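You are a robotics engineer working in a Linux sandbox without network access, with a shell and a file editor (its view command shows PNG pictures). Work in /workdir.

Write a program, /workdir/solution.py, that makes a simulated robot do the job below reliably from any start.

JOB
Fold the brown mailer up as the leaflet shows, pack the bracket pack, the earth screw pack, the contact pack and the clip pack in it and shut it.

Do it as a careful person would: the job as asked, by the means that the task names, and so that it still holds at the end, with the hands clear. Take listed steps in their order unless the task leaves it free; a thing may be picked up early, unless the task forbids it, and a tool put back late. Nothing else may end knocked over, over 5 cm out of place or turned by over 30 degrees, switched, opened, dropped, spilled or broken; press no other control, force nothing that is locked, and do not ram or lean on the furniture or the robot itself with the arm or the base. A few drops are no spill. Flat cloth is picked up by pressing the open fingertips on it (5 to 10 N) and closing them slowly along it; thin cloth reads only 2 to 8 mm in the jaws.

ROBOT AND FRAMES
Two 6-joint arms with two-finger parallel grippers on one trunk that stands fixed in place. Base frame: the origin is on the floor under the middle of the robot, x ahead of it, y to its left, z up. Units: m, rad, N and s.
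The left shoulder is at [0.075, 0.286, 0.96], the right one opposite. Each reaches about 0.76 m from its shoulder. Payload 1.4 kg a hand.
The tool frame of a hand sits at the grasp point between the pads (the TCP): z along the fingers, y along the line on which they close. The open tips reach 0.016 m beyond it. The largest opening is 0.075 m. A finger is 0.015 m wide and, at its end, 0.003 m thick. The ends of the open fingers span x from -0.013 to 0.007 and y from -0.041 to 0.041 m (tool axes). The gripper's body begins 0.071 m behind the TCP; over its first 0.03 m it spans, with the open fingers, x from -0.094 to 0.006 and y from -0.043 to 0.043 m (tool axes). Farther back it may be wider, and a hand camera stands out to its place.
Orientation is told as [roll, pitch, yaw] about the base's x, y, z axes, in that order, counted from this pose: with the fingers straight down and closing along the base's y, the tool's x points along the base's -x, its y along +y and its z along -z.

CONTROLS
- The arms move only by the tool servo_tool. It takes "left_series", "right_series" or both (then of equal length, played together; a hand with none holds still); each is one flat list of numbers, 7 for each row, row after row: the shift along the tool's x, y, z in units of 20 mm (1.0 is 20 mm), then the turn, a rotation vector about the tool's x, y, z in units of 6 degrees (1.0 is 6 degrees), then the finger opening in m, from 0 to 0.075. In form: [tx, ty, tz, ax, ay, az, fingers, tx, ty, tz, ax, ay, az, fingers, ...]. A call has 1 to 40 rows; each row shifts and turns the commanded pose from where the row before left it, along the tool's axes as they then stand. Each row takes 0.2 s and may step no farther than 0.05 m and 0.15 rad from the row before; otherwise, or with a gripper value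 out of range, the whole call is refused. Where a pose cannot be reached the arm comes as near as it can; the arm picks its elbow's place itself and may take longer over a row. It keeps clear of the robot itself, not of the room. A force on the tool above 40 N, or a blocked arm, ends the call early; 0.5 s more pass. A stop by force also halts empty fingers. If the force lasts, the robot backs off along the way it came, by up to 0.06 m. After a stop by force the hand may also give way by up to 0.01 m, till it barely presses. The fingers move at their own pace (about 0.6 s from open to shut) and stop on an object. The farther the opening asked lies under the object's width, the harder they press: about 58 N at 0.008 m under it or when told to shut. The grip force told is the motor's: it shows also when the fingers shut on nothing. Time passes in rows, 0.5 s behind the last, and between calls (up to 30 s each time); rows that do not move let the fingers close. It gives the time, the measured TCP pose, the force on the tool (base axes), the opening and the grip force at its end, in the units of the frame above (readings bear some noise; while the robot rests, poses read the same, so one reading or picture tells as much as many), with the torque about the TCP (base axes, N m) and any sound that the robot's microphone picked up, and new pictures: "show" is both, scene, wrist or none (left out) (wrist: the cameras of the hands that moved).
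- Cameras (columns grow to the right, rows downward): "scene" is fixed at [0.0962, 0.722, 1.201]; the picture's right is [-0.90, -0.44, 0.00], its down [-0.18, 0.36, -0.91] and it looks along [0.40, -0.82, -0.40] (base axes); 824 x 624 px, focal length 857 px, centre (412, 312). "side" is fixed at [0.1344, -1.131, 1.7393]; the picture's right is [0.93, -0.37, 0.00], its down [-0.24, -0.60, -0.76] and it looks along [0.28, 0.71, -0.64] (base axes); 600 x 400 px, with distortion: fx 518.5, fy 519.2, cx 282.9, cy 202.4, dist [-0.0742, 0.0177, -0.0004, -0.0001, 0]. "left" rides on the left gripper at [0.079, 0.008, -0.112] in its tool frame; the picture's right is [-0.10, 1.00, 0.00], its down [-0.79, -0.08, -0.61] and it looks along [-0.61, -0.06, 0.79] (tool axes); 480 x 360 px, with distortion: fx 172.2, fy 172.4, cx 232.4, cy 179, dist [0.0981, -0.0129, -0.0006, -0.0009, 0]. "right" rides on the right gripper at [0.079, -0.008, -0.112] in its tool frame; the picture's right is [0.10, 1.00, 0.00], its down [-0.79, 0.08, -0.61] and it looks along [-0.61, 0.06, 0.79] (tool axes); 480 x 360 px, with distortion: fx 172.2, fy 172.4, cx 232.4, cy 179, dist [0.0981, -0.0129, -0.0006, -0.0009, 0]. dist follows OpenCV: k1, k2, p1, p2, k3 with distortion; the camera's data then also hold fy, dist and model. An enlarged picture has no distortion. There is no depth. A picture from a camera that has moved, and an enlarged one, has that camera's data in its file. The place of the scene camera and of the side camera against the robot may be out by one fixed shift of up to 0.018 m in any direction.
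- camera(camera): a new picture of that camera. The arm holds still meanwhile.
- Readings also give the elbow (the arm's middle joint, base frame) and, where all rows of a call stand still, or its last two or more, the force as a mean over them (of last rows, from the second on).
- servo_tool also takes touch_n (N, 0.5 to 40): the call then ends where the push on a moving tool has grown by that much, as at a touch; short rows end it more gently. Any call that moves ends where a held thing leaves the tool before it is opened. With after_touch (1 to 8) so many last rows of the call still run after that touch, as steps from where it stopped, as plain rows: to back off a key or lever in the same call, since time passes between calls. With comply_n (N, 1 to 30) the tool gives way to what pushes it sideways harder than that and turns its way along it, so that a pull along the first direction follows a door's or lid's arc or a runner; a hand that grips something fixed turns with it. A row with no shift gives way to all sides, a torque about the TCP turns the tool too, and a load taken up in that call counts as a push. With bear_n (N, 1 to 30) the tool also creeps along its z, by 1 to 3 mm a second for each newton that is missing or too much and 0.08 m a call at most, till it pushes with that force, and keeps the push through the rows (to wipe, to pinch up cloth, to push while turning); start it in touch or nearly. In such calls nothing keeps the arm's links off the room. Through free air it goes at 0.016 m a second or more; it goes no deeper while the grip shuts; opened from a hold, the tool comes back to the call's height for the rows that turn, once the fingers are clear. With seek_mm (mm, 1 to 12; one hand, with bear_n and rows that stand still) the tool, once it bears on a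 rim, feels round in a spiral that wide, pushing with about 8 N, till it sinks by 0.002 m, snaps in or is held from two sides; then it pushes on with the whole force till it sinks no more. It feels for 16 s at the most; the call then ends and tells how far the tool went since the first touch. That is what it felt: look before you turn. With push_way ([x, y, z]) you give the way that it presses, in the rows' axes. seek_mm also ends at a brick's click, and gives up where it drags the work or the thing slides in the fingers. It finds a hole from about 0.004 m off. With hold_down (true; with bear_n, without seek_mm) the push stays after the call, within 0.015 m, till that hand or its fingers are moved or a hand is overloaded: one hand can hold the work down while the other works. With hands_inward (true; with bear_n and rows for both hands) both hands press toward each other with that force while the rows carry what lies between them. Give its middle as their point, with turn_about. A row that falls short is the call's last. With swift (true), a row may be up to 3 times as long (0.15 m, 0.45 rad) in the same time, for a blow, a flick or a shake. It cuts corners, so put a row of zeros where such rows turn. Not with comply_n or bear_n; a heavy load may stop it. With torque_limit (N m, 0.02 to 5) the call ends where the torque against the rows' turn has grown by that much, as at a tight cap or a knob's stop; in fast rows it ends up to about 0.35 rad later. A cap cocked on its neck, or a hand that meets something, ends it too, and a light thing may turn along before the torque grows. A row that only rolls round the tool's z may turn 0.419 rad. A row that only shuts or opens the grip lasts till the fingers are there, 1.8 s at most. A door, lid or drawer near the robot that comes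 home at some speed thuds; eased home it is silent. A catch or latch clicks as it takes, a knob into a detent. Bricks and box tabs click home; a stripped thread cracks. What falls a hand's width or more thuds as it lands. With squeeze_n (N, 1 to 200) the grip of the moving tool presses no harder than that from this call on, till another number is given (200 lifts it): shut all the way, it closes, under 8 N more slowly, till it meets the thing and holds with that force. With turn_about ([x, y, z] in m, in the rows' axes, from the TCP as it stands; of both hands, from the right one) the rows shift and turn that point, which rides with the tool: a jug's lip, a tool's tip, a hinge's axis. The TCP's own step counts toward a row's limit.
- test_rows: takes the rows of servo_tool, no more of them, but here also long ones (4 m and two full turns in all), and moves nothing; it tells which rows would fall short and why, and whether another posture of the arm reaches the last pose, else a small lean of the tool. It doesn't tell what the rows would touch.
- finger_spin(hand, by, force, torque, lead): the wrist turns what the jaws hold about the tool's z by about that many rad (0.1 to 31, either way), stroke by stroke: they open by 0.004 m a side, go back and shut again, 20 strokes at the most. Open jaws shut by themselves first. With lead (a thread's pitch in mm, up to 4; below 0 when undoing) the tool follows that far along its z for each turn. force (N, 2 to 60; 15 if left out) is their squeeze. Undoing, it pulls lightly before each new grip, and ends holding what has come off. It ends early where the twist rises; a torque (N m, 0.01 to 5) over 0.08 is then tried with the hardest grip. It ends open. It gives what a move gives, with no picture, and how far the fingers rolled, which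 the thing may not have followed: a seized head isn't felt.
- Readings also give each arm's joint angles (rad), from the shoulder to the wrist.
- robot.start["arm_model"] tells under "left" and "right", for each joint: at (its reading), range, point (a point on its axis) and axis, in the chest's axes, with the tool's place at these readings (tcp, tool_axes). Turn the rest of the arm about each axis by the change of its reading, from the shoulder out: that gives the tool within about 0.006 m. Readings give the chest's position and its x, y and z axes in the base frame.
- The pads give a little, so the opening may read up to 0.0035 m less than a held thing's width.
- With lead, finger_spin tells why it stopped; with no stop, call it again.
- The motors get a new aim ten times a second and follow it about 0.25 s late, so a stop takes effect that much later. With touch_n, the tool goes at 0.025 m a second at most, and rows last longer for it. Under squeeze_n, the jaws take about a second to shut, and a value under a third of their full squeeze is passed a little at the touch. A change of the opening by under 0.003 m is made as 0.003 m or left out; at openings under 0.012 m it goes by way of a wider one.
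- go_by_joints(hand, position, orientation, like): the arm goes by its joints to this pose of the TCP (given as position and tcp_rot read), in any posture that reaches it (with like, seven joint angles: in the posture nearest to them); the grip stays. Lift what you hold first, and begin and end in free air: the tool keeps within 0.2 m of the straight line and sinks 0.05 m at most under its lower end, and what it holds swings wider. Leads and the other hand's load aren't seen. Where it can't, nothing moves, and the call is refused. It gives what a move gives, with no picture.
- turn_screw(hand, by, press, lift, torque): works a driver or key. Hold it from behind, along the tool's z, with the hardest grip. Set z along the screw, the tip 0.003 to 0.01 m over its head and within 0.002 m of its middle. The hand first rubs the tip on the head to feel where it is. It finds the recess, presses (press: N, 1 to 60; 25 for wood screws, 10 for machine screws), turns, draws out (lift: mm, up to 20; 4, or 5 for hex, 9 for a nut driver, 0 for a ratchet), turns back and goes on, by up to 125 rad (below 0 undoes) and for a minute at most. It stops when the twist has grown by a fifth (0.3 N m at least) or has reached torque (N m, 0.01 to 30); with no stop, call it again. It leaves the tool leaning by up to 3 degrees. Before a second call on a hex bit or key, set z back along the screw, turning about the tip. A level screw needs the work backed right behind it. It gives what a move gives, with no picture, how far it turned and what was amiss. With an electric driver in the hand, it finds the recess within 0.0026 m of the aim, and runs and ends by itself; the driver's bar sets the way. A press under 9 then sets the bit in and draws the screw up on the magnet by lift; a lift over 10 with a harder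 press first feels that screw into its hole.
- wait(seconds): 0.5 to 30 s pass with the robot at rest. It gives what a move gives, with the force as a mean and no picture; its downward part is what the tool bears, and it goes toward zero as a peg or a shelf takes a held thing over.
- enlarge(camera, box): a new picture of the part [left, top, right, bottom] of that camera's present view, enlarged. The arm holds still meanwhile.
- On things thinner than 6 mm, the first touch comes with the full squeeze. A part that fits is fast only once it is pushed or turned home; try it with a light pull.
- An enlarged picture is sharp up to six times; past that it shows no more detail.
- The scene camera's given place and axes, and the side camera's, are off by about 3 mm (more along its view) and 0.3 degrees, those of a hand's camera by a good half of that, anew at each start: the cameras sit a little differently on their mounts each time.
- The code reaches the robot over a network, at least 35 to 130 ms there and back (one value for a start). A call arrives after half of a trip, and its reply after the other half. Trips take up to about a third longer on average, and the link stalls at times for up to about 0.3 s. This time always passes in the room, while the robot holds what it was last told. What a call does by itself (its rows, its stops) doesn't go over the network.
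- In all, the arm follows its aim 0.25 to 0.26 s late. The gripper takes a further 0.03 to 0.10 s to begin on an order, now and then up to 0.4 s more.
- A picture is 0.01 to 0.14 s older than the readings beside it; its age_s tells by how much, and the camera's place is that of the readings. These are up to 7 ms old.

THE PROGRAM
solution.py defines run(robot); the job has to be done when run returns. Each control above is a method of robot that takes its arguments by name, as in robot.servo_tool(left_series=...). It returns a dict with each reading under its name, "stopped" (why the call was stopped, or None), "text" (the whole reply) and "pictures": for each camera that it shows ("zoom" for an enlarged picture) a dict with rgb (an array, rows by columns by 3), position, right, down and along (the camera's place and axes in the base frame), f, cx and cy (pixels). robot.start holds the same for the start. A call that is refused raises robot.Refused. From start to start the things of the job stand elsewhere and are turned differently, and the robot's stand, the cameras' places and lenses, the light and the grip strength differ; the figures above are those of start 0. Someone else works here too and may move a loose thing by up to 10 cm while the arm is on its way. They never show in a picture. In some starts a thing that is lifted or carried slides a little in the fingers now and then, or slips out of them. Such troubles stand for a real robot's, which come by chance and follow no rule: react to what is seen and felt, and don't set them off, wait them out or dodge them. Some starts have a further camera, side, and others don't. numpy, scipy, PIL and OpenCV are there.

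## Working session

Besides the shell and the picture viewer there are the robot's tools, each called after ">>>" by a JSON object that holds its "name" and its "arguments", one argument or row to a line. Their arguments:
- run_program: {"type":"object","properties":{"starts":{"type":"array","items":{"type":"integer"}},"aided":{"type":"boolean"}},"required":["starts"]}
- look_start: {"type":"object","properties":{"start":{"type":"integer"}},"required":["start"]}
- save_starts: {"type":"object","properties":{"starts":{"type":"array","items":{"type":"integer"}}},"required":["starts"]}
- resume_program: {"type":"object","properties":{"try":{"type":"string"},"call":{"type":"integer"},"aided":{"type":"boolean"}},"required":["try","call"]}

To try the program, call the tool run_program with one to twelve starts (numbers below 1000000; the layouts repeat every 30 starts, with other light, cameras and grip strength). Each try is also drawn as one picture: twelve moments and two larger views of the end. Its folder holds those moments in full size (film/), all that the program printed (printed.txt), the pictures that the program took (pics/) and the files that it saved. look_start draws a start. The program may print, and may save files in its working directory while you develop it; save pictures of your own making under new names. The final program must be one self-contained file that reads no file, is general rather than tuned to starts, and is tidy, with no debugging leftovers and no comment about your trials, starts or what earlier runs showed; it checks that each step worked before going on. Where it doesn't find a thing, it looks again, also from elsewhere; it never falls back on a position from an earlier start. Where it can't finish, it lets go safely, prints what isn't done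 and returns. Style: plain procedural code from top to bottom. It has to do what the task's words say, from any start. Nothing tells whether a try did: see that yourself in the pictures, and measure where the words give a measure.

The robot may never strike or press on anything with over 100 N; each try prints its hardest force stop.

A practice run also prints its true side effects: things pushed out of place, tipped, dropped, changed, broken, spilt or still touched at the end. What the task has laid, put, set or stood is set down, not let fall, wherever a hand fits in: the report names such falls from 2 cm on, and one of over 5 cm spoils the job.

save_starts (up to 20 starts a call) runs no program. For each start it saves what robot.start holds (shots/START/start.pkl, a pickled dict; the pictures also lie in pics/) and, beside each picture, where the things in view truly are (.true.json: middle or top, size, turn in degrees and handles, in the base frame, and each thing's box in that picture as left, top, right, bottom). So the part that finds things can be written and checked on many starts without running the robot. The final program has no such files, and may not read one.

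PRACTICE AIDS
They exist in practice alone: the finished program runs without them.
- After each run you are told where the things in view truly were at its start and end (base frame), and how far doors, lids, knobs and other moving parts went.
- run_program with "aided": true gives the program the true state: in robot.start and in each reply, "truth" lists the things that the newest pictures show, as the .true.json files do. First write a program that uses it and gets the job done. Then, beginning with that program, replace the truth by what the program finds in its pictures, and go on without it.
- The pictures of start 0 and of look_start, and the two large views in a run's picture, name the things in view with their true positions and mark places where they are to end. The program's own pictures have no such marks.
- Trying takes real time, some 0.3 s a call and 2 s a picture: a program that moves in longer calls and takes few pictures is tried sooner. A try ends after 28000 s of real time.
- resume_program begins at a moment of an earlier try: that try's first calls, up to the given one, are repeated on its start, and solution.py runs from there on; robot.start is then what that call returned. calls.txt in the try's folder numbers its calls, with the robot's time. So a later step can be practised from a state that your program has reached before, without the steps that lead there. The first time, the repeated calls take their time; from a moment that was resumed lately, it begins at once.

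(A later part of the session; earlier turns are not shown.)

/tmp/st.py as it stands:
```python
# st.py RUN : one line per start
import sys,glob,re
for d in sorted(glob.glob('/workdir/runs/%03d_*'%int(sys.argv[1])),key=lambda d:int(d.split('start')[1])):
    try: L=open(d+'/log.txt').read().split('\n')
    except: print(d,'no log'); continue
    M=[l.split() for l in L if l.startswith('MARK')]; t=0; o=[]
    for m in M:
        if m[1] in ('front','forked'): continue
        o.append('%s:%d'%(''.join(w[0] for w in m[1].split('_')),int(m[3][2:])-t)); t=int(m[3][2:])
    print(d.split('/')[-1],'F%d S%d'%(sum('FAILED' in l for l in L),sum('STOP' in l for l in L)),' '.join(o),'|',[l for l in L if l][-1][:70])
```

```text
truly, parts that move: brown mailer right front ear turns from 90 (shut) to 0 (open) degrees: -0 at the start, -2.4 to 146.3 on the way, 89.5 at the end; brown mailer right outer wall turns from 90 (shut) to 0 (open) degrees: 0 at the start, 0 to 90.4 on the way, 89.6 at the end; brown mailer front wall turns from 90 (shut) to 0 (open) degrees: 0 at the start, 0 to 135.6 on the way, 89.2 at the end; brown mailer right wall top turns from 90 (shut) to 0 (open) degrees: 0 at the start, -0.4 to 99.3 on the way, 92.8 at the end; brown mailer left wall top turns from 90 (shut) to 0 (open) degrees: 0 at the start, -0.3 to 98.5 on the way, 81 at the end; brown mailer left inner wall turns from 90 (shut) to 0 (open) degrees: 0 at the start, -0.3 to 114.8 on the way, 98.2 at the end; brown mailer left outer wall turns from 90 (shut) to 0 (open) degrees: 0 at the start, -0.5 to 90.4 on the way, 89.6 at the end; brown mailer right inner wall turns from 90 (shut) to 0 (open) degrees: 0 at the start, 0 to 115.4 on the way, 86.5 at the end
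The mailer is folded, packed and shut.

start 49: the program ran to its end; ended at 1062 s after 612 calls; force stops 1, the hardest at 40 N; side effects: none; picture: runs/060_start49/film.png
truly, at the start (base frame, m): brown mailer middle [0.388, -0.014, 0.741], turned -106.0 degrees; bracket pack middle [0.27, 0.39, 0.752], turned -45.0 degrees; brown mailer inside top [0.392, -0.015, 0.743], turned -106.0 degrees; earth screw pack middle [0.373, 0.34, 0.749], turned -141.0 degrees; contact pack middle [0.422, -0.344, 0.75], turned -147.0 degrees; clip pack middle [0.298, -0.371, 0.749], turned -154.0 degrees; brown mailer left front ear middle [0.335, 0.134, 0.741], turned to -0.0 degrees (shut 90.0, open 0.0); brown mailer left wall top middle [0.434, 0.149, 0.741], turned to 0.0 degrees (shut 90.0, open 0.0); brown mailer left inner wall middle [0.444, 0.182, 0.741], turned to 0.0 degrees (shut 90.0, open 0.0); brown mailer left outer wall middle [0.425, 0.116, 0.741], turned to 0.0 degrees (shut 90.0, open 0.0); brown mailer right wall top middle [0.341, -0.177, 0.741], turned to 0.0 degrees (shut 90.0, open 0.0); brown mailer right outer wall middle [0.351, -0.144, 0.741], turned to 0.0 degrees (shut 90.0, open 0.0); brown mailer right front ear middle [0.264, -0.111, 0.741], turned to -0.0 degrees (shut 90.0, open 0.0); brown mailer right inner wall middle [0.332, -0.21, 0.741], turned to 0.0 degrees (shut 90.0, open 0.0); brown mailer right back ear middle [0.441, -0.162, 0.741], turned to 0.0 degrees (shut 90.0, open 0.0); brown mailer front wall middle [0.299, 0.012, 0.741], turned to 0.0 degrees (shut 90.0, open 0.0)
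truly, at the end (base frame, m): brown mailer middle [0.42, -0.034, 0.741], turned -90.0 degrees; bracket pack middle [0.458, -0.036, 0.755], turned -90.0 degrees; brown mailer inside top [0.424, -0.034, 0.743], turned -90.0 degrees; earth screw pack middle [0.405, 0.016, 0.752], turned -179.0 degrees; contact pack middle [0.408, -0.036, 0.753], turned -179.0 degrees; clip pack middle [0.405, -0.084, 0.752], turned -179.0 degrees; brown mailer right wall top middle [0.42, -0.134, 0.804], turned to 92.9 degrees (shut 90.0, open 0.0); brown mailer right outer wall middle [0.42, -0.137, 0.773], turned to 89.6 degrees (shut 90.0, open 0.0); brown mailer right inner wall middle [0.42, -0.13, 0.773], turned to 86.5 degrees (shut 90.0, open 0.0); brown mailer right lid wing middle [0.421, -0.124, 0.779], turned to 93.9 degrees (shut 90.0, open 0.0); brown mailer right back ear middle [0.454, -0.134, 0.771], turned to 89.6 degrees (shut 90.0, open 0.0); brown mailer left wall top middle [0.419, 0.066, 0.805], turned to 81.2 degrees (shut 90.0, open 0.0); brown mailer left front ear middle [0.384, 0.066, 0.772], turned to 89.5 degrees (shut 90.0, open 0.0); brown mailer left outer wall middle [0.419, 0.07, 0.773], turned to 89.6 degrees (shut 90.0, open 0.0); brown mailer left inner wall middle [0.419, 0.062, 0.775], turned to 98.1 degrees (shut 90.0, open 0.0); brown mailer left lid wing middle [0.419, 0.057, 0.779], turned to 92.5 degrees (shut 90.0, open 0.0)
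truly, parts that move: brown mailer left front ear turns from 90 (shut) to 0 (open) degrees: -0 at the start, -4.1 to 148.6 on the way, 89.5 at the end; brown mailer left wall top turns from 90 (shut) to 0 (open) degrees: 0 at the start, -0.3 to 98.8 on the way, 81.2 at the end; brown mailer left inner wall turns from 90 (shut) to 0 (open) degrees: 0 at the start, -0.1 to 113.8 on the way, 98.1 at the end; brown mailer left outer wall turns from 90 (shut) to 0 (open) degrees: 0 at the start, -0.6 to 90.4 on the way, 89.6 at the end; brown mailer right wall top turns from 90 (shut) to 0 (open) degrees: 0 at the start, -0.5 to 99.2 on the way, 92.9 at the end; brown mailer right outer wall turns from 90 (shut) to 0 (open) degrees: 0 at the start, 0 to 90.4 on the way, 89.6 at the end; brown mailer right front ear turns from 90 (shut) to 0 (open) degrees: -0 at the start, -4.1 to 141.8 on the way, 89.5 at the end; brown mailer right inner wall turns from 90 (shut) to 0 (open) degrees: 0 at the start, 0 to 113.1 on the way, 86.5 at the end
The mailer is folded, packed and shut.

start 51: the program ran to its end; ended at 1114 s after 623 calls; force stops 0; side effects: none; picture: runs/060_start51/film.png
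truly, at the start (base frame, m): brown mailer middle [0.419, 0.015, 0.741], turned -87.0 degrees; bracket pack middle [0.417, 0.473, 0.752], turned 6.0 degrees; brown mailer inside top [0.423, 0.015, 0.743], turned -87.0 degrees; earth screw pack middle [0.489, 0.319, 0.749], turned 88.0 degrees; contact pack middle [0.318, -0.231, 0.75], turned 158.0 degrees; clip pack middle [0.319, -0.321, 0.749], turned -91.0 degrees; brown mailer right front ear middle [0.334, -0.117, 0.741], turned to -0.0 degrees (shut 90.0, open 0.0); brown mailer front wall middle [0.326, 0.01, 0.741], turned to 0.0 degrees (shut 90.0, open 0.0); brown mailer right outer wall middle [0.426, -0.12, 0.741], turned to 0.0 degrees (shut 90.0, open 0.0); brown mailer left front ear middle [0.321, 0.137, 0.741], turned to -0.0 degrees (shut 90.0, open 0.0); brown mailer right wall top middle [0.428, -0.155, 0.741], turned to 0.0 degrees (shut 90.0, open 0.0); brown mailer right inner wall middle [0.43, -0.189, 0.741], turned to 0.0 degrees (shut 90.0, open 0.0); brown mailer left outer wall middle [0.412, 0.149, 0.741], turned to 0.0 degrees (shut 90.0, open 0.0); brown mailer left wall top middle [0.41, 0.184, 0.741], turned to 0.0 degrees (shut 90.0, open 0.0); brown mailer left inner wall middle [0.409, 0.218, 0.741], turned to 0.0 degrees (shut 90.0, open 0.0); brown mailer right back ear middle [0.517, -0.108, 0.741], turned to 0.0 degrees (shut 90.0, open 0.0)
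truly, at the end (base frame, m): brown mailer middle [0.42, -0.031, 0.741], turned -88.0 degrees; bracket pack middle [0.46, -0.033, 0.755], turned -88.0 degrees; brown mailer inside top [0.424, -0.031, 0.743], turned -88.0 degrees; earth screw pack middle [0.41, 0.018, 0.752], turned 2.0 degrees; contact pack middle [0.407, -0.035, 0.753], turned -179.0 degrees; clip pack middle [0.412, -0.081, 0.752], turned 2.0 degrees; brown mailer right wall top middle [0.423, -0.131, 0.805], turned to 81.0 degrees (shut 90.0, open 0.0); brown mailer right front ear middle [0.389, -0.132, 0.772], turned to 89.5 degrees (shut 90.0, open 0.0); brown mailer right outer wall middle [0.424, -0.135, 0.773], turned to 89.6 degrees (shut 90.0, open 0.0); brown mailer right inner wall middle [0.423, -0.128, 0.775], turned to 98.3 degrees (shut 90.0, open 0.0); brown mailer right lid wing middle [0.423, -0.122, 0.779], turned to 92.2 degrees (shut 90.0, open 0.0); brown mailer right back ear middle [0.457, -0.13, 0.771], turned to 89.6 degrees (shut 90.0, open 0.0); brown mailer left wall top middle [0.417, 0.069, 0.805], turned to 79.7 degrees (shut 90.0, open 0.0); brown mailer left front ear middle [0.383, 0.068, 0.772], turned to 89.6 degrees (shut 90.0, open 0.0); brown mailer left outer wall middle [0.417, 0.072, 0.773], turned to 89.6 degrees (shut 90.0, open 0.0); brown mailer left inner wall middle [0.418, 0.065, 0.775], turned to 99.5 degrees (shut 90.0, open 0.0)
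truly, parts that move: brown mailer right front ear turns from 90 (shut) to 0 (open) degrees: -0 at the start, -4.9 to 144.2 on the way, 89.5 at the end; brown mailer front wall turns from 90 (shut) to 0 (open) degrees: 0 at the start, 0 to 137.1 on the way, 89.2 at the end; brown mailer right outer wall turns from 90 (shut) to 0 (open) degrees: 0 at the start, 0 to 90.4 on the way, 89.6 at the end; brown mailer left front ear turns from 90 (shut) to 0 (open) degrees: -0 at the start, -4.9 to 152.9 on the way, 89.6 at the end; brown mailer right wall top turns from 90 (shut) to 0 (open) degrees: 0 at the start, -0.5 to 99.5 on the way, 81 at the end; brown mailer right inner wall turns from 90 (shut) to 0 (open) degrees: 0 at the start, 0 to 114.8 on the way, 98.3 at the end; brown mailer left outer wall turns from 90 (shut) to 0 (open) degrees: 0 at the start, -0.6 to 90.5 on the way, 89.6 at the end; brown mailer left wall top turns from 90 (shut) to 0 (open) degrees: 0 at the start, -0.3 to 92.7 on the way, 79.7 at the end
The mailer is folded, packed and shut.

start 53: the program ran to its end; ended at 1106 s after 628 calls; force stops 1, the hardest at 40 N; side effects: none; picture: runs/060_start53/film.png
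truly, at the start (base frame, m): brown mailer middle [0.352, -0.01, 0.741], turned -85.0 degrees; bracket pack middle [0.356, 0.395, 0.752], turned -71.0 degrees; brown mailer inside top [0.356, -0.01, 0.743], turned -85.0 degrees; earth screw pack middle [0.414, 0.287, 0.749], turned -92.0 degrees; contact pack middle [0.285, -0.48, 0.75], turned -82.0 degrees; clip pack middle [0.502, -0.225, 0.749], turned 70.0 degrees; brown mailer right outer wall middle [0.364, -0.145, 0.741], turned to 0.0 degrees (shut 90.0, open 0.0); brown mailer right wall top middle [0.368, -0.179, 0.741], turned to 0.0 degrees (shut 90.0, open 0.0); brown mailer left outer wall middle [0.339, 0.124, 0.741], turned to 0.0 degrees (shut 90.0, open 0.0); brown mailer right inner wall middle [0.371, -0.213, 0.741], turned to 0.0 degrees (shut 90.0, open 0.0); brown mailer left wall top middle [0.336, 0.159, 0.741], turned to 0.0 degrees (shut 90.0, open 0.0); brown mailer left front ear middle [0.249, 0.108, 0.741], turned to -0.0 degrees (shut 90.0, open 0.0); brown mailer left inner wall middle [0.333, 0.193, 0.741], turned to 0.0 degrees (shut 90.0, open 0.0); brown mailer right front ear middle [0.272, -0.145, 0.741], turned to -0.0 degrees (shut 90.0, open 0.0); brown mailer right back ear middle [0.455, -0.128, 0.741], turned to 0.0 degrees (shut 90.0, open 0.0); brown mailer left back ear middle [0.431, 0.125, 0.741], turned to 0.0 degrees (shut 90.0, open 0.0)
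truly, at the end (base frame, m): brown mailer middle [0.425, -0.034, 0.741], turned -88.0 degrees; bracket pack middle [0.46, -0.029, 0.755], turned 92.0 degrees; brown mailer inside top [0.429, -0.034, 0.743], turned -88.0 degrees; contact pack middle [0.411, -0.037, 0.753], turned 2.0 degrees; clip pack middle [0.417, -0.086, 0.752], turned 3.0 degrees; brown mailer right wall top middle [0.428, -0.134, 0.805], turned to 83.0 degrees (shut 90.0, open 0.0); brown mailer right front ear middle [0.394, -0.135, 0.772], turned to 89.5 degrees (shut 90.0, open 0.0); brown mailer right outer wall middle [0.428, -0.138, 0.773], turned to 89.6 degrees (shut 90.0, open 0.0); brown mailer right inner wall middle [0.428, -0.13, 0.774], turned to 96.3 degrees (shut 90.0, open 0.0); brown mailer right lid wing middle [0.428, -0.125, 0.779], turned to 92.3 degrees (shut 90.0, open 0.0); brown mailer right back ear middle [0.462, -0.133, 0.771], turned to 89.6 degrees (shut 90.0, open 0.0); brown mailer left wall top middle [0.421, 0.066, 0.805], turned to 80.5 degrees (shut 90.0, open 0.0); brown mailer left front ear middle [0.387, 0.065, 0.772], turned to 89.5 degrees (shut 90.0, open 0.0); brown mailer left outer wall middle [0.421, 0.069, 0.773], turned to 89.6 degrees (shut 90.0, open 0.0); brown mailer left inner wall middle [0.421, 0.062, 0.775], turned to 98.8 degrees (shut 90.0, open 0.0); brown mailer left lid wing middle [0.422, 0.058, 0.779], turned to 90.1 degrees (shut 90.0, open 0.0)
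truly, parts that move: brown mailer right outer wall turns from 90 (shut) to 0 (open) degrees: 0 at the start, 0 to 90.4 on the way, 89.6 at the end; brown mailer right wall top turns from 90 (shut) to 0 (open) degrees: 0 at the start, -0.5 to 99.1 on the way, 83 at the end; brown mailer left outer wall turns from 90 (shut) to 0 (open) degrees: 0 at the start, -0.7 to 90.4 on the way, 89.6 at the end; brown mailer right inner wall turns from 90 (shut) to 0 (open) degrees: 0 at the start, 0 to 115.4 on the way, 96.3 at the end; brown mailer left wall top turns from 90 (shut) to 0 (open) degrees: 0 at the start, -0.3 to 98.6 on the way, 80.5 at the end; brown mailer left front ear turns from 90 (shut) to 0 (open) degrees: -0 at the start, -6.5 to 151.3 on the way, 89.5 at the end; brown mailer left inner wall turns from 90 (shut) to 0 (open) degrees: 0 at the start, -0.2 to 115.2 on the way, 98.8 at the end; brown mailer right front ear turns from 90 (shut) to 0 (open) degrees: -0 at the start, -6.5 to 147.1 on the way, 89.5 at the end
The mailer is folded, packed and shut.

start 54: the program ran to its end; ended at 1048 s after 582 calls; force stops 0; side effects: none; picture: runs/060_start54/film.png
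truly, at the start (base frame, m): brown mailer middle [0.398, 0.05, 0.741], turned -99.0 degrees; bracket pack middle [0.396, 0.438, 0.752], turned -159.0 degrees; brown mailer inside top [0.402, 0.05, 0.743], turned -99.0 degrees; earth screw pack middle [0.48, 0.346, 0.749], turned 135.0 degrees; contact pack middle [0.325, -0.294, 0.75], turned 144.0 degrees; clip pack middle [0.493, -0.268, 0.749], turned -131.0 degrees; brown mailer right front ear middle [0.288, -0.062, 0.741], turned to -0.0 degrees (shut 90.0, open 0.0); brown mailer right outer wall middle [0.378, -0.083, 0.741], turned to 0.0 degrees (shut 90.0, open 0.0); brown mailer right wall top middle [0.372, -0.117, 0.741], turned to 0.0 degrees (shut 90.0, open 0.0); brown mailer right inner wall middle [0.367, -0.151, 0.741], turned to 0.0 degrees (shut 90.0, open 0.0); brown mailer left front ear middle [0.326, 0.19, 0.741], turned to -0.0 degrees (shut 90.0, open 0.0); brown mailer front wall middle [0.306, 0.064, 0.741], turned to 0.0 degrees (shut 90.0, open 0.0); brown mailer left wall top middle [0.423, 0.218, 0.741], turned to 0.0 degrees (shut 90.0, open 0.0); brown mailer left outer wall middle [0.418, 0.184, 0.741], turned to 0.0 degrees (shut 90.0, open 0.0); brown mailer left inner wall middle [0.429, 0.252, 0.741], turned to 0.0 degrees (shut 90.0, open 0.0); brown mailer right back ear middle [0.469, -0.089, 0.741], turned to 0.0 degrees (shut 90.0, open 0.0)
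truly, at the end (base frame, m): brown mailer middle [0.421, -0.024, 0.741], turned -88.0 degrees; bracket pack middle [0.46, -0.019, 0.755], turned 92.0 degrees; brown mailer inside top [0.425, -0.024, 0.743], turned -88.0 degrees; earth screw pack middle [0.408, 0.028, 0.752], turned -176.0 degrees; contact pack middle [0.411, -0.024, 0.753], turned -178.0 degrees; clip pack middle [0.411, -0.076, 0.752], turned -178.0 degrees; brown mailer right wall top middle [0.425, -0.124, 0.805], turned to 86.9 degrees (shut 90.0, open 0.0); brown mailer right front ear middle [0.39, -0.125, 0.772], turned to 89.5 degrees (shut 90.0, open 0.0); brown mailer right outer wall middle [0.425, -0.127, 0.773], turned to 89.6 degrees (shut 90.0, open 0.0); brown mailer right inner wall middle [0.425, -0.12, 0.774], turned to 92.4 degrees (shut 90.0, open 0.0); brown mailer right lid wing middle [0.425, -0.115, 0.779], turned to 92.2 degrees (shut 90.0, open 0.0); brown mailer right back ear middle [0.458, -0.123, 0.771], turned to 89.6 degrees (shut 90.0, open 0.0); brown mailer left wall top middle [0.418, 0.076, 0.804], turned to 91.8 degrees (shut 90.0, open 0.0); brown mailer left front ear middle [0.383, 0.075, 0.772], turned to 89.5 degrees (shut 90.0, open 0.0); brown mailer left outer wall middle [0.418, 0.08, 0.773], turned to 89.6 degrees (shut 90.0, open 0.0); brown mailer left inner wall middle [0.418, 0.072, 0.773], turned to 87.6 degrees (shut 90.0, open 0.0)
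truly, parts that move: brown mailer right front ear turns from 90 (shut) to 0 (open) degrees: -0 at the start, -1.1 to 150.4 on the way, 89.5 at the end; brown mailer right outer wall turns from 90 (shut) to 0 (open) degrees: 0 at the start, 0 to 90.4 on the way, 89.6 at the end; brown mailer right wall top turns from 90 (shut) to 0 (open) degrees: 0 at the start, -0.5 to 99.7 on the way, 86.9 at the end; brown mailer right inner wall turns from 90 (shut) to 0 (open) degrees: 0 at the start, 0 to 117.6 on the way, 92.4 at the end; brown mailer left front ear turns from 90 (shut) to 0 (open) degrees: -0 at the start, -1.1 to 143.8 on the way, 89.5 at the end; brown mailer front wall turns from 90 (shut) to 0 (open) degrees: 0 at the start, 0 to 134.8 on the way, 89.2 at the end; brown mailer left wall top turns from 90 (shut) to 0 (open) degrees: 0 at the start, -0.3 to 98.7 on the way, 91.8 at the end; brown mailer left outer wall turns from 90 (shut) to 0 (open) degrees: 0 at the start, -0.6 to 90.4 on the way, 89.6 at the end
The mailer is folded, packed and shut.

start 55: the program ran to its end; ended at 1110 s after 615 calls; force stops 0; side effects: none; picture: runs/060_start55/film.png
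truly, at the start (base frame, m): brown mailer middle [0.406, 0.064, 0.741], turned -96.0 degrees; bracket pack middle [0.315, 0.321, 0.752], turned -75.0 degrees; brown mailer inside top [0.41, 0.063, 0.743], turned -96.0 degrees; earth screw pack middle [0.541, 0.273, 0.749], turned 126.0 degrees; contact pack middle [0.513, -0.215, 0.75], turned -177.0 degrees; clip pack middle [0.512, -0.3, 0.749], turned 0.0 degrees; brown mailer right front ear middle [0.302, -0.053, 0.741], turned to -0.0 degrees (shut 90.0, open 0.0); brown mailer right wall top middle [0.389, -0.105, 0.741], turned to 0.0 degrees (shut 90.0, open 0.0); brown mailer right inner wall middle [0.385, -0.139, 0.741], turned to 0.0 degrees (shut 90.0, open 0.0); brown mailer right outer wall middle [0.392, -0.071, 0.741], turned to 0.0 degrees (shut 90.0, open 0.0); brown mailer left front ear middle [0.328, 0.2, 0.741], turned to -0.0 degrees (shut 90.0, open 0.0); brown mailer front wall middle [0.314, 0.073, 0.741], turned to 0.0 degrees (shut 90.0, open 0.0); brown mailer right back ear middle [0.484, -0.073, 0.741], turned to 0.0 degrees (shut 90.0, open 0.0); brown mailer left outer wall middle [0.42, 0.198, 0.741], turned to 0.0 degrees (shut 90.0, open 0.0); brown mailer left wall top middle [0.424, 0.233, 0.741], turned to 0.0 degrees (shut 90.0, open 0.0); brown mailer left inner wall middle [0.428, 0.267, 0.741], turned to 0.0 degrees (shut 90.0, open 0.0)
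truly, at the end (base frame, m): brown mailer middle [0.408, -0.036, 0.741], turned -89.0 degrees; bracket pack middle [0.445, -0.033, 0.755], turned -88.0 degrees; brown mailer inside top [0.412, -0.036, 0.743], turned -89.0 degrees; earth screw pack middle [0.393, 0.012, 0.752], turned 180.0 degrees; contact pack middle [0.391, -0.041, 0.753], turned -178.0 degrees; clip pack middle [0.4, -0.091, 0.752], turned 2.0 degrees; brown mailer right wall top middle [0.41, -0.136, 0.805], turned to 89.4 degrees (shut 90.0, open 0.0); brown mailer right front ear middle [0.375, -0.137, 0.772], turned to 89.5 degrees (shut 90.0, open 0.0); brown mailer right outer wall middle [0.41, -0.14, 0.773], turned to 89.6 degrees (shut 90.0, open 0.0); brown mailer right inner wall middle [0.41, -0.133, 0.774], turned to 90.0 degrees (shut 90.0, open 0.0); brown mailer right lid wing middle [0.41, -0.126, 0.779], turned to 95.7 degrees (shut 90.0, open 0.0); brown mailer right back ear middle [0.443, -0.136, 0.771], turned to 89.6 degrees (shut 90.0, open 0.0); brown mailer left wall top middle [0.406, 0.064, 0.805], turned to 90.1 degrees (shut 90.0, open 0.0); brown mailer left front ear middle [0.372, 0.063, 0.772], turned to 89.5 degrees (shut 90.0, open 0.0); brown mailer left outer wall middle [0.406, 0.067, 0.773], turned to 89.6 degrees (shut 90.0, open 0.0); brown mailer left inner wall middle [0.406, 0.06, 0.773], turned to 89.2 degrees (shut 90.0, open 0.0)
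truly, parts that move: brown mailer right front ear turns from 90 (shut) to 0 (open) degrees: -0 at the start, -0.1 to 141.4 on the way, 89.5 at the end; brown mailer right wall top turns from 90 (shut) to 0 (open) degrees: 0 at the start, -0.5 to 99 on the way, 89.4 at the end; brown mailer right inner wall turns from 90 (shut) to 0 (open) degrees: 0 at the start, 0 to 115.4 on the way, 90 at the end; brown mailer right outer wall turns from 90 (shut) to 0 (open) degrees: 0 at the start, 0 to 90.4 on the way, 89.6 at the end; brown mailer left front ear turns from 90 (shut) to 0 (open) degrees: -0 at the start, -0.1 to 146 on the way, 89.5 at the end; brown mailer front wall turns from 90 (shut) to 0 (open) degrees: 0 at the start, 0 to 134.1 on the way, 89.2 at the end; brown mailer right back ear turns from 90 (shut) to 0 (open) degrees: 0 at the start, -22 to 147.7 on the way, 89.6 at the end; brown mailer left outer wall turns from 90 (shut) to 0 (open) degrees: 0 at the start, -0.9 to 90.5 on the way, 89.6 at the end
The mailer is folded, packed and shut.

start 56: the program ran to its end; ended at 771 s after 433 calls; force stops 1, the hardest at 40 N; side effects: none; picture: runs/060_start56/film.png
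truly, at the start (base frame, m): brown mailer middle [0.307, -0.092, 0.741], turned -112.0 degrees; bracket pack middle [0.358, 0.329, 0.752], turned 25.0 degrees; brown mailer inside top [0.311, -0.093, 0.743], turned -112.0 degrees; earth screw pack middle [0.268, 0.166, 0.749], turned 89.0 degrees; contact pack middle [0.307, -0.366, 0.75], turned -24.0 degrees; clip pack middle [0.326, -0.548, 0.749], turned 161.0 degrees; brown mailer right inner wall middle [0.232, -0.282, 0.741], turned to 0.0 degrees (shut 90.0, open 0.0); brown mailer right wall top middle [0.245, -0.25, 0.741], turned to 0.0 degrees (shut 90.0, open 0.0); brown mailer right outer wall middle [0.258, -0.218, 0.741], turned to 0.0 degrees (shut 90.0, open 0.0); brown mailer right back ear middle [0.346, -0.244, 0.741], turned to 0.0 degrees (shut 90.0, open 0.0); brown mailer left front ear middle [0.269, 0.06, 0.741], turned to -0.0 degrees (shut 90.0, open 0.0); brown mailer left outer wall middle [0.357, 0.034, 0.741], turned to 0.0 degrees (shut 90.0, open 0.0); brown mailer front wall middle [0.221, -0.058, 0.741], turned to 0.0 degrees (shut 90.0, open 0.0); brown mailer left wall top middle [0.37, 0.066, 0.741], turned to 0.0 degrees (shut 90.0, open 0.0); brown mailer right front ear middle [0.175, -0.177, 0.741], turned to -0.0 degrees (shut 90.0, open 0.0); brown mailer right lid wing middle [0.437, -0.267, 0.741], turned to 0.0 degrees (shut 90.0, open 0.0)
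truly, at the end (base frame, m): brown mailer middle [0.415, -0.028, 0.741], turned -93.0 degrees; bracket pack middle [0.367, 0.338, 0.752], turned 0.0 degrees; brown mailer inside top [0.419, -0.028, 0.743], turned -93.0 degrees; earth screw pack middle [0.396, 0.418, 0.749], turned -180.0 degrees; contact pack middle [0.307, -0.366, 0.75], turned -24.0 degrees; clip pack middle [0.326, -0.548, 0.749], turned 161.0 degrees; brown mailer right inner wall middle [0.406, -0.232, 0.743], turned to 0.8 degrees (shut 90.0, open 0.0); brown mailer right lid wing middle [0.475, -0.146, 0.865], turned to -1.4 degrees (shut 90.0, open 0.0); brown mailer right wall top middle [0.407, -0.198, 0.742], turned to 0.7 degrees (shut 90.0, open 0.0); brown mailer right front ear middle [0.376, -0.129, 0.772], turned to 84.3 degrees (shut 90.0, open 0.0); brown mailer right outer wall middle [0.409, -0.163, 0.742], turned to 0.1 degrees (shut 90.0, open 0.0); brown mailer right back ear middle [0.445, -0.133, 0.772], turned to 83.3 degrees (shut 90.0, open 0.0); brown mailer left lid wing middle [0.486, 0.084, 0.865], turned to -0.8 degrees (shut 90.0, open 0.0); brown mailer left wall top middle [0.42, 0.072, 0.805], turned to 80.8 degrees (shut 90.0, open 0.0); brown mailer left front ear middle [0.385, 0.074, 0.772], turned to 89.5 degrees (shut 90.0, open 0.0); brown mailer left outer wall middle [0.42, 0.075, 0.773], turned to 89.6 degrees (shut 90.0, open 0.0)
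truly, parts that move: brown mailer right inner wall turns from 90 (shut) to 0 (open) degrees: 0 at the start, 0 to 1.2 on the way, 0.8 at the end; brown mailer right wall top turns from 90 (shut) to 0 (open) degrees: 0 at the start, -0.4 to 1.5 on the way, 0.7 at the end; brown mailer right outer wall turns from 90 (shut) to 0 (open) degrees: 0 at the start, 0 to 3.8 on the way, 0.1 at the end; brown mailer right back ear turns from 90 (shut) to 0 (open) degrees: 0 at the start, -17.9 to 147 on the way, 83.3 at the end; brown mailer left front ear turns from 90 (shut) to 0 (open) degrees: -0 at the start, -5.5 to 151.9 on the way, 89.5 at the end; brown mailer left outer wall turns from 90 (shut) to 0 (open) degrees: 0 at the start, -0.6 to 90.4 on the way, 89.6 at the end; brown mailer front wall turns from 90 (shut) to 0 (open) degrees: 0 at the start, 0 to 137.6 on the way, 88.8 at the end; brown mailer left wall top turns from 90 (shut) to 0 (open) degrees: 0 at the start, -0.3 to 93.7 on the way, 80.8 at the end
Stopped: the right side wall did not click home. Not done: folding the right side, creasing the tuck flap, packing, folding the wings, shutting the lid

start 57: the program ran to its end; ended at 1050 s after 592 calls; force stops 0; side effects: none; picture: runs/060_start57/film.png
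truly, at the start (base frame, m): brown mailer middle [0.404, 0.021, 0.741], turned -45.0 degrees; bracket pack middle [0.337, 0.386, 0.752], turned -68.0 degrees; brown mailer inside top [0.407, 0.024, 0.743], turned -45.0 degrees; earth screw pack middle [0.445, 0.342, 0.749], turned 129.0 degrees; contact pack middle [0.393, -0.263, 0.75], turned -64.0 degrees; clip pack middle [0.521, -0.327, 0.749], turned -46.0 degrees; brown mailer left back ear middle [0.379, 0.176, 0.741], turned to 0.0 degrees (shut 90.0, open 0.0); brown mailer front wall middle [0.338, -0.044, 0.741], turned to 0.0 degrees (shut 90.0, open 0.0); brown mailer left wall top middle [0.284, 0.142, 0.741], turned to 0.0 degrees (shut 90.0, open 0.0); brown mailer left outer wall middle [0.309, 0.117, 0.741], turned to 0.0 degrees (shut 90.0, open 0.0); brown mailer left inner wall middle [0.26, 0.166, 0.741], turned to 0.0 degrees (shut 90.0, open 0.0); brown mailer right front ear middle [0.429, -0.134, 0.741], turned to -0.0 degrees (shut 90.0, open 0.0); brown mailer left lid wing middle [0.454, 0.234, 0.741], turned to 0.0 degrees (shut 90.0, open 0.0); brown mailer left front ear middle [0.249, 0.047, 0.741], turned to -0.0 degrees (shut 90.0, open 0.0); brown mailer back wall middle [0.47, 0.087, 0.741], turned to -0.0 degrees (shut 90.0, open 0.0); brown mailer right outer wall middle [0.499, -0.074, 0.741], turned to 0.0 degrees (shut 90.0, open 0.0)
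truly, at the end (base frame, m): brown mailer middle [0.418, -0.031, 0.741], turned -89.0 degrees; bracket pack middle [0.458, -0.03, 0.755], turned 91.0 degrees; brown mailer inside top [0.422, -0.031, 0.743], turned -89.0 degrees; earth screw pack middle [0.408, 0.017, 0.752], turned -180.0 degrees; contact pack middle [0.408, -0.034, 0.753], turned 1.0 degrees; clip pack middle [0.408, -0.084, 0.752], turned 1.0 degrees; brown mailer right wall top middle [0.42, -0.131, 0.805], turned to 81.8 degrees (shut 90.0, open 0.0); brown mailer right front ear middle [0.386, -0.131, 0.772], turned to 89.5 degrees (shut 90.0, open 0.0); brown mailer right outer wall middle [0.42, -0.134, 0.773], turned to 89.6 degrees (shut 90.0, open 0.0); brown mailer right inner wall middle [0.42, -0.127, 0.774], turned to 97.5 degrees (shut 90.0, open 0.0); brown mailer right lid wing middle [0.42, -0.121, 0.779], turned to 93.9 degrees (shut 90.0, open 0.0); brown mailer right back ear middle [0.453, -0.13, 0.771], turned to 89.6 degrees (shut 90.0, open 0.0); brown mailer left wall top middle [0.417, 0.069, 0.805], turned to 79.4 degrees (shut 90.0, open 0.0); brown mailer left front ear middle [0.382, 0.069, 0.772], turned to 89.6 degrees (shut 90.0, open 0.0); brown mailer left outer wall middle [0.417, 0.073, 0.773], turned to 89.7 degrees (shut 90.0, open 0.0); leaflet middle [0.657, -0.349, 0.883], turned -91.0 degrees
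truly, parts that move: brown mailer left back ear turns from 90 (shut) to 0 (open) degrees: 0 at the start, -50.6 to 139.6 on the way, 89.6 at the end; brown mailer front wall turns from 90 (shut) to 0 (open) degrees: 0 at the start, 0 to 137 on the way, 89.2 at the end; brown mailer left wall top turns from 90 (shut) to 0 (open) degrees: 0 at the start, -0.3 to 92.8 on the way, 79.4 at the end; brown mailer left outer wall turns from 90 (shut) to 0 (open) degrees: 0 at the start, 0 to 90.5 on the way, 89.7 at the end; brown mailer left inner wall turns from 90 (shut) to 0 (open) degrees: 0 at the start, -0.3 to 115.2 on the way, 99.8 at the end; brown mailer right front ear turns from 90 (shut) to 0 (open) degrees: -0 at the start, -4.7 to 154.3 on the way, 89.5 at the end; brown mailer left lid wing turns from 90 (shut) to 0 (open) degrees: 0 at the start, -0.5 to 167.4 on the way, 93.8 at the end; brown mailer left front ear turns from 90 (shut) to 0 (open) degrees: -0 at the start, -4.7 to 155 on the way, 89.6 at the end
The mailer is folded, packed and shut.

start 59: the program ran to its end; ended at 1086 s after 604 calls; force stops 0; side effects: none; picture: runs/060_start59/film.png
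truly, at the start (base frame, m): brown mailer middle [0.422, 0.025, 0.741], turned -112.0 degrees; bracket pack middle [0.555, 0.38, 0.752], turned -14.0 degrees; brown mailer inside top [0.426, 0.024, 0.743], turned -112.0 degrees; earth screw pack middle [0.619, 0.2, 0.749], turned 131.0 degrees; contact pack middle [0.559, -0.333, 0.75], turned -146.0 degrees; clip pack middle [0.484, -0.233, 0.749], turned -4.0 degrees; brown mailer left front ear middle [0.385, 0.178, 0.741], turned to -0.0 degrees (shut 90.0, open 0.0); brown mailer right inner wall middle [0.346, -0.164, 0.741], turned to 0.0 degrees (shut 90.0, open 0.0); brown mailer left inner wall middle [0.499, 0.215, 0.741], turned to 0.0 degrees (shut 90.0, open 0.0); brown mailer left wall top middle [0.486, 0.183, 0.741], turned to 0.0 degrees (shut 90.0, open 0.0); brown mailer right wall top middle [0.358, -0.132, 0.741], turned to 0.0 degrees (shut 90.0, open 0.0)
truly, at the end (base frame, m): brown mailer middle [0.418, -0.024, 0.741], turned -87.0 degrees; bracket pack middle [0.457, -0.02, 0.755], turned -87.0 degrees; brown mailer inside top [0.422, -0.024, 0.743], turned -87.0 degrees; earth screw pack middle [0.406, 0.026, 0.752], turned -178.0 degrees; contact pack middle [0.408, -0.029, 0.753], turned -176.0 degrees; clip pack middle [0.413, -0.078, 0.752], turned 3.0 degrees; brown mailer right wall top middle [0.423, -0.124, 0.804], turned to 92.8 degrees (shut 90.0, open 0.0); brown mailer right front ear middle [0.389, -0.126, 0.772], turned to 89.5 degrees (shut 90.0, open 0.0); brown mailer right outer wall middle [0.423, -0.128, 0.773], turned to 89.6 degrees (shut 90.0, open 0.0); brown mailer right inner wall middle [0.423, -0.12, 0.773], turned to 86.6 degrees (shut 90.0, open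 0.0); brown mailer right lid wing middle [0.423, -0.115, 0.779], turned to 93.1 degrees (shut 90.0, open 0.0); brown mailer right back ear middle [0.456, -0.122, 0.771], turned to 89.6 degrees (shut 90.0, open 0.0); brown mailer left wall top middle [0.413, 0.076, 0.805], turned to 80.4 degrees (shut 90.0, open 0.0); brown mailer left front ear middle [0.379, 0.074, 0.772], turned to 89.5 degrees (shut 90.0, open 0.0); brown mailer left outer wall middle [0.413, 0.079, 0.773], turned to 89.6 degrees (shut 90.0, open 0.0); brown mailer left inner wall middle [0.413, 0.072, 0.775], turned to 98.9 degrees (shut 90.0, open 0.0)
truly, parts that move: brown mailer left front ear turns from 90 (shut) to 0 (open) degrees: -0 at the start, -1.3 to 157.5 on the way, 89.5 at the end; brown mailer right inner wall turns from 90 (shut) to 0 (open) degrees: 0 at the start, 0 to 107.7 on the way, 86.6 at the end; brown mailer left inner wall turns from 90 (shut) to 0 (open) degrees: 0 at the start, -0.1 to 113.9 on the way, 98.9 at the end; brown mailer left wall top turns from 90 (shut) to 0 (open) degrees: 0 at the start, -0.2 to 95.5 on the way, 80.4 at the end; brown mailer right wall top turns from 90 (shut) to 0 (open) degrees: 0 at the start, -0.4 to 99.7 on the way, 92.8 at the end; brown mailer left outer wall turns from 90 (shut) to 0 (open) degrees: 0 at the start, -1.7 to 90.4 on the way, 89.6 at the end; brown mailer right outer wall turns from 90 (shut) to 0 (open) degrees: 0 at the start, 0 to 90.5 on the way, 89.6 at the end; brown mailer right back ear turns from 90 (shut) to 0 (open) degrees: 0 at the start, -18.4 to 151 on the way, 89.6 at the end
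The mailer is folded, packed and shut.

start 65: the program ran to its end; ended at 1007 s after 576 calls; force stops 0; side effects: none; picture: runs/060_start65/film.png
truly, at the start (base frame, m): brown mailer middle [0.41, -0.035, 0.741], turned -71.0 degrees; bracket pack middle [0.33, 0.386, 0.752], turned 161.0 degrees; brown mailer inside top [0.414, -0.033, 0.743], turned -71.0 degrees; earth screw pack middle [0.481, 0.291, 0.749], turned 29.0 degrees; contact pack middle [0.398, -0.304, 0.75], turned -165.0 degrees; clip pack middle [0.512, -0.401, 0.749], turned -177.0 degrees; brown mailer left wall top middle [0.354, 0.126, 0.741], turned to 0.0 degrees (shut 90.0, open 0.0); brown mailer left outer wall middle [0.366, 0.093, 0.741], turned to 0.0 degrees (shut 90.0, open 0.0); brown mailer left front ear middle [0.282, 0.056, 0.741], turned to -0.0 degrees (shut 90.0, open 0.0); brown mailer left inner wall middle [0.343, 0.158, 0.741], turned to 0.0 degrees (shut 90.0, open 0.0); brown mailer left back ear middle [0.455, 0.116, 0.741], turned to 0.0 degrees (shut 90.0, open 0.0); brown mailer front wall middle [0.322, -0.065, 0.741], turned to 0.0 degrees (shut 90.0, open 0.0); brown mailer back wall middle [0.498, -0.004, 0.741], turned to -0.0 degrees (shut 90.0, open 0.0); brown mailer right front ear middle [0.365, -0.185, 0.741], turned to -0.0 degrees (shut 90.0, open 0.0); brown mailer left lid wing middle [0.547, 0.135, 0.741], turned to 0.0 degrees (shut 90.0, open 0.0); brown mailer lid middle [0.584, 0.026, 0.741], turned to -0.0 degrees (shut 90.0, open 0.0)
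truly, at the end (base frame, m): brown mailer middle [0.426, -0.034, 0.741], turned -89.0 degrees; bracket pack middle [0.461, -0.034, 0.755], turned 91.0 degrees; brown mailer inside top [0.43, -0.034, 0.743], turned -89.0 degrees; earth screw pack middle [0.412, 0.015, 0.752], turned 2.0 degrees; contact pack middle [0.409, -0.036, 0.753], turned -178.0 degrees; clip pack middle [0.41, -0.084, 0.752], turned -177.0 degrees; brown mailer right wall top middle [0.427, -0.135, 0.805], turned to 89.2 degrees (shut 90.0, open 0.0); brown mailer right front ear middle [0.393, -0.135, 0.772], turned to 89.5 degrees (shut 90.0, open 0.0); brown mailer right outer wall middle [0.427, -0.138, 0.773], turned to 89.6 degrees (shut 90.0, open 0.0); brown mailer right inner wall middle [0.427, -0.131, 0.774], turned to 90.2 degrees (shut 90.0, open 0.0); brown mailer right lid wing middle [0.427, -0.125, 0.779], turned to 93.5 degrees (shut 90.0, open 0.0); brown mailer right back ear middle [0.46, -0.134, 0.771], turned to 89.6 degrees (shut 90.0, open 0.0); brown mailer left wall top middle [0.425, 0.066, 0.805], turned to 81.0 degrees (shut 90.0, open 0.0); brown mailer left front ear middle [0.391, 0.065, 0.772], turned to 89.5 degrees (shut 90.0, open 0.0); brown mailer left outer wall middle [0.425, 0.069, 0.773], turned to 89.6 degrees (shut 90.0, open 0.0); brown mailer left inner wall middle [0.425, 0.062, 0.775], turned to 98.3 degrees (shut 90.0, open 0.0)
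truly, parts that move: brown mailer left wall top turns from 90 (shut) to 0 (open) degrees: 0 at the start, -0.3 to 98.5 on the way, 81 at the end; brown mailer left outer wall turns from 90 (shut) to 0 (open) degrees: 0 at the start, -0.6 to 90.5 on the way, 89.6 at the end; brown mailer left front ear turns from 90 (shut) to 0 (open) degrees: -0 at the start, -5.5 to 146.5 on the way, 89.5 at the end; brown mailer left inner wall turns from 90 (shut) to 0 (open) degrees: 0 at the start, -0.2 to 112.5 on the way, 98.3 at the end; brown mailer left back ear turns from 90 (shut) to 0 (open) degrees: 0 at the start, -45.5 to 147.6 on the way, 89.6 at the end; brown mailer front wall turns from 90 (shut) to 0 (open) degrees: 0 at the start, 0 to 137.5 on the way, 89.2 at the end; brown mailer back wall turns from 90 (shut) to 0 (open) degrees: -0 at the start, -0 to 153 on the way, 91.2 at the end; brown mailer right front ear turns from 90 (shut) to 0 (open) degrees: -0 at the start, -5.5 to 148.4 on the way, 89.5 at the end
The mailer is folded, packed and shut.
```

```bash
cd /workdir; python /tmp/st.py 60; sed -n "/MARK fold_left_side/,\$p" runs/060_start56/log.txt | sed -E 's/ l(iwa|owa|wto|fea|bea)=[0-9\/]+//g; s/ +/ /g; s/; the commanded.*//' | cut -c1-190 | head -24
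```

```text
060_start46 F5 S4 s:61 p:81 ffw:143 fbw:116 fre:78 fle:100 fls:65 frs:73 ft:61 pa:220 fw:132 sm:62 | The mailer is folded, packed and shut.
060_start47 F7 S3 s:58 p:85 ffw:218 fbw:109 fre:76 fle:94 fls:63 frs:66 ft:57 pa:176 fw:128 sm:58 | The mailer is folded, packed and shut.
060_start48 F7 S2 s:54 p:105 ffw:128 fbw:114 fre:76 fle:95 fls:66 frs:67 ft:56 pa:145 fw:100 sm:58 | The mailer is folded, packed and shut.
060_start49 F6 S4 s:53 p:32 ffw:183 fbw:111 fre:74 fle:96 fls:64 frs:65 ft:55 pa:171 fw:97 sm:61 | The mailer is folded, packed and shut.
060_start51 F9 S2 s:55 p:105 ffw:160 fbw:113 fre:77 fle:95 fls:59 frs:65 ft:56 pa:167 fw:102 sm:60 | The mailer is folded, packed and shut.
060_start53 F10 S4 s:54 p:84 ffw:164 fbw:108 fre:77 fle:100 fls:61 frs:68 ft:58 pa:171 fw:102 sm:59 | The mailer is folded, packed and shut.
060_start54 F5 S2 s:56 p:93 ffw:101 fbw:112 fre:80 fle:98 fls:69 frs:69 ft:57 pa:149 fw:105 sm:59 | The mailer is folded, packed and shut.
060_start55 F3 S3 s:55 p:129 ffw:125 fbw:107 fre:75 fle:98 fls:57 frs:66 ft:56 pa:146 fw:132 sm:64 | The mailer is folded, packed and shut.
060_start56 F4 S3 s:54 p:80 ffw:194 fbw:110 fre:76 fle:95 fls:65 | Stopped: the right side wall did not click home. Not done: folding the
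060_start57 F4 S1 s:57 p:77 ffw:125 fbw:109 fre:76 fle:95 fls:62 frs:67 ft:53 pa:172 fw:101 sm:56 | The mailer is folded, packed and shut.
060_start59 F5 S2 s:58 p:108 ffw:127 fbw:109 fre:75 fle:97 fls:65 frs:69 ft:54 pa:156 fw:108 sm:60 | The mailer is folded, packed and shut.
060_start65 F2 S0 s:54 p:77 ffw:129 fbw:109 fre:76 fle:95 fls:50 frs:65 ft:53 pa:142 fw:98 sm:59 | The mailer is folded, packed and shut.
MARK fold_left_side 374 t=674 bwa=88 fwa=88 rbea=83 rfea=84 | 413 -17 0 a-2 t0
 look#53 l OK 0.78 3 moved [-2.9 2.1 -0.5] err [1. 6. 0.]
grip l [-60.8 46.1 21.3] e [2 1 0] w2.0 bwa=88 fwa=88 rfea=84 | 414 -17 2 a-3 t1 
 resync r True [4. 2. 0.]
 look#54 r OK 0.86 1 moved [ 0.7 1.6 -0.5] err [0. 5. 1.]
tilt l [-64.3 55.9 29. ] e [-2 5 -6] w4.1 bwa=88 fwa=88 rfea=84 | 411 -3 0 a-3 t0 
under r [-16.5 206.1 18.9] e [-5 2 -1] w0.0 fwa=88 rfea=84 | 411 -4 2 a-2 t1 
level r [-12.4 200.7 47.4] e [-1 3 2] w0.0 fwa=88 rfea=84 | 419 -33 3 a-3 t2 
64 r [-14.9 149.2 98.5] e [-3 3 3] w8.2 fwa=88 rbea=83 rfea=84 | 418 -33 3 a-3 t2 
88 r [-16.3 108.4 105.3] e [-4 3 1] w55.8 fwa=88 rbea=83 rfea=84 | 418 -33 2 a-3 t2 
124 r [-15.9 83.7 95.4] e [-4 3 -2] w53.0 fwa=88 rbea=83 rfea=87 | 418 -33 2 a-3 t2 
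160 r [-22.4 61.7 81.7] e [-9 6 -2] w55.8 fwa=88 rbea=83 rfea=101 | 418 -33 2 a-3 t2 
180 r [-26.2 59.7 62. ] e [-13 2 -8] w55.8 fwa=88 rbea=83 rfea=96 | 418 -33 2 a-3 t2 
215 r [-25.1 74. 32.7] e [-13 -11 -12] w53.0 fwa=88 rbea=83 rfea=84 | 418 -33 2 a-3 t2 
237 r [-24. 87.3 19.2] e [-12 -16 -12] w41.8 fwa=88 rbea=83 rfea=84 | 418 -33 2 a-3 t2 
248 r [-21. 96.6 14.2] e [ -9 -19 -11] w33.7 fwa=88 rbea=83 rfea=84 | 418 -33 2 a-3 t2 
pinch r [-15.1 109. 22.4] e [-2 -9 -3] w2.4 fwa=88 rbea=83 rfea=91 | 418 -32 1 a-3 t1 
stroke r [-14.9 109.3 11.2] e [-3 -9 -6] w3.4 fwa=88 rbea=83 rfea=92 | 418 -31 1 a-3 t0 
ease r [-17.8 109.4 6.2] e [-6 -9 -7] w13.3 fwa=87 rbea=83 rfea=86 | 418 -31 1 a-3 t0 
pinch r [-14.5 107.1 22.5] e [-1 -8 -3] w2.4 fwa=87 rbea=83 rfea=91 | 417 -30 1 a-4 t0 
stroke r [-15.2 107.5 11.8] e [-3 -7 -5] w3.4 fwa=88 rbea=83 rfea=92 | 417 -30 1 a-4 t0 
ease r [-17.9 107.3 6.6] e [-6 -7 -6] w13.3 fwa=87 rbea=83 rfea=86 | 417 -30 1 a-4 t0 
open r [ -6.3 96.2 113.1] e [5 4 1] w30.3 fwa=87 rbea=83 rfea=84 | 417 -30 1 a-3 t0 
pressed r [ -9.7 104.8 55.5] e [-5 -2 -9] w7.8 fwa=88 rbea=83 rfea=85 | 417 -30 1 a-3 t0 
```

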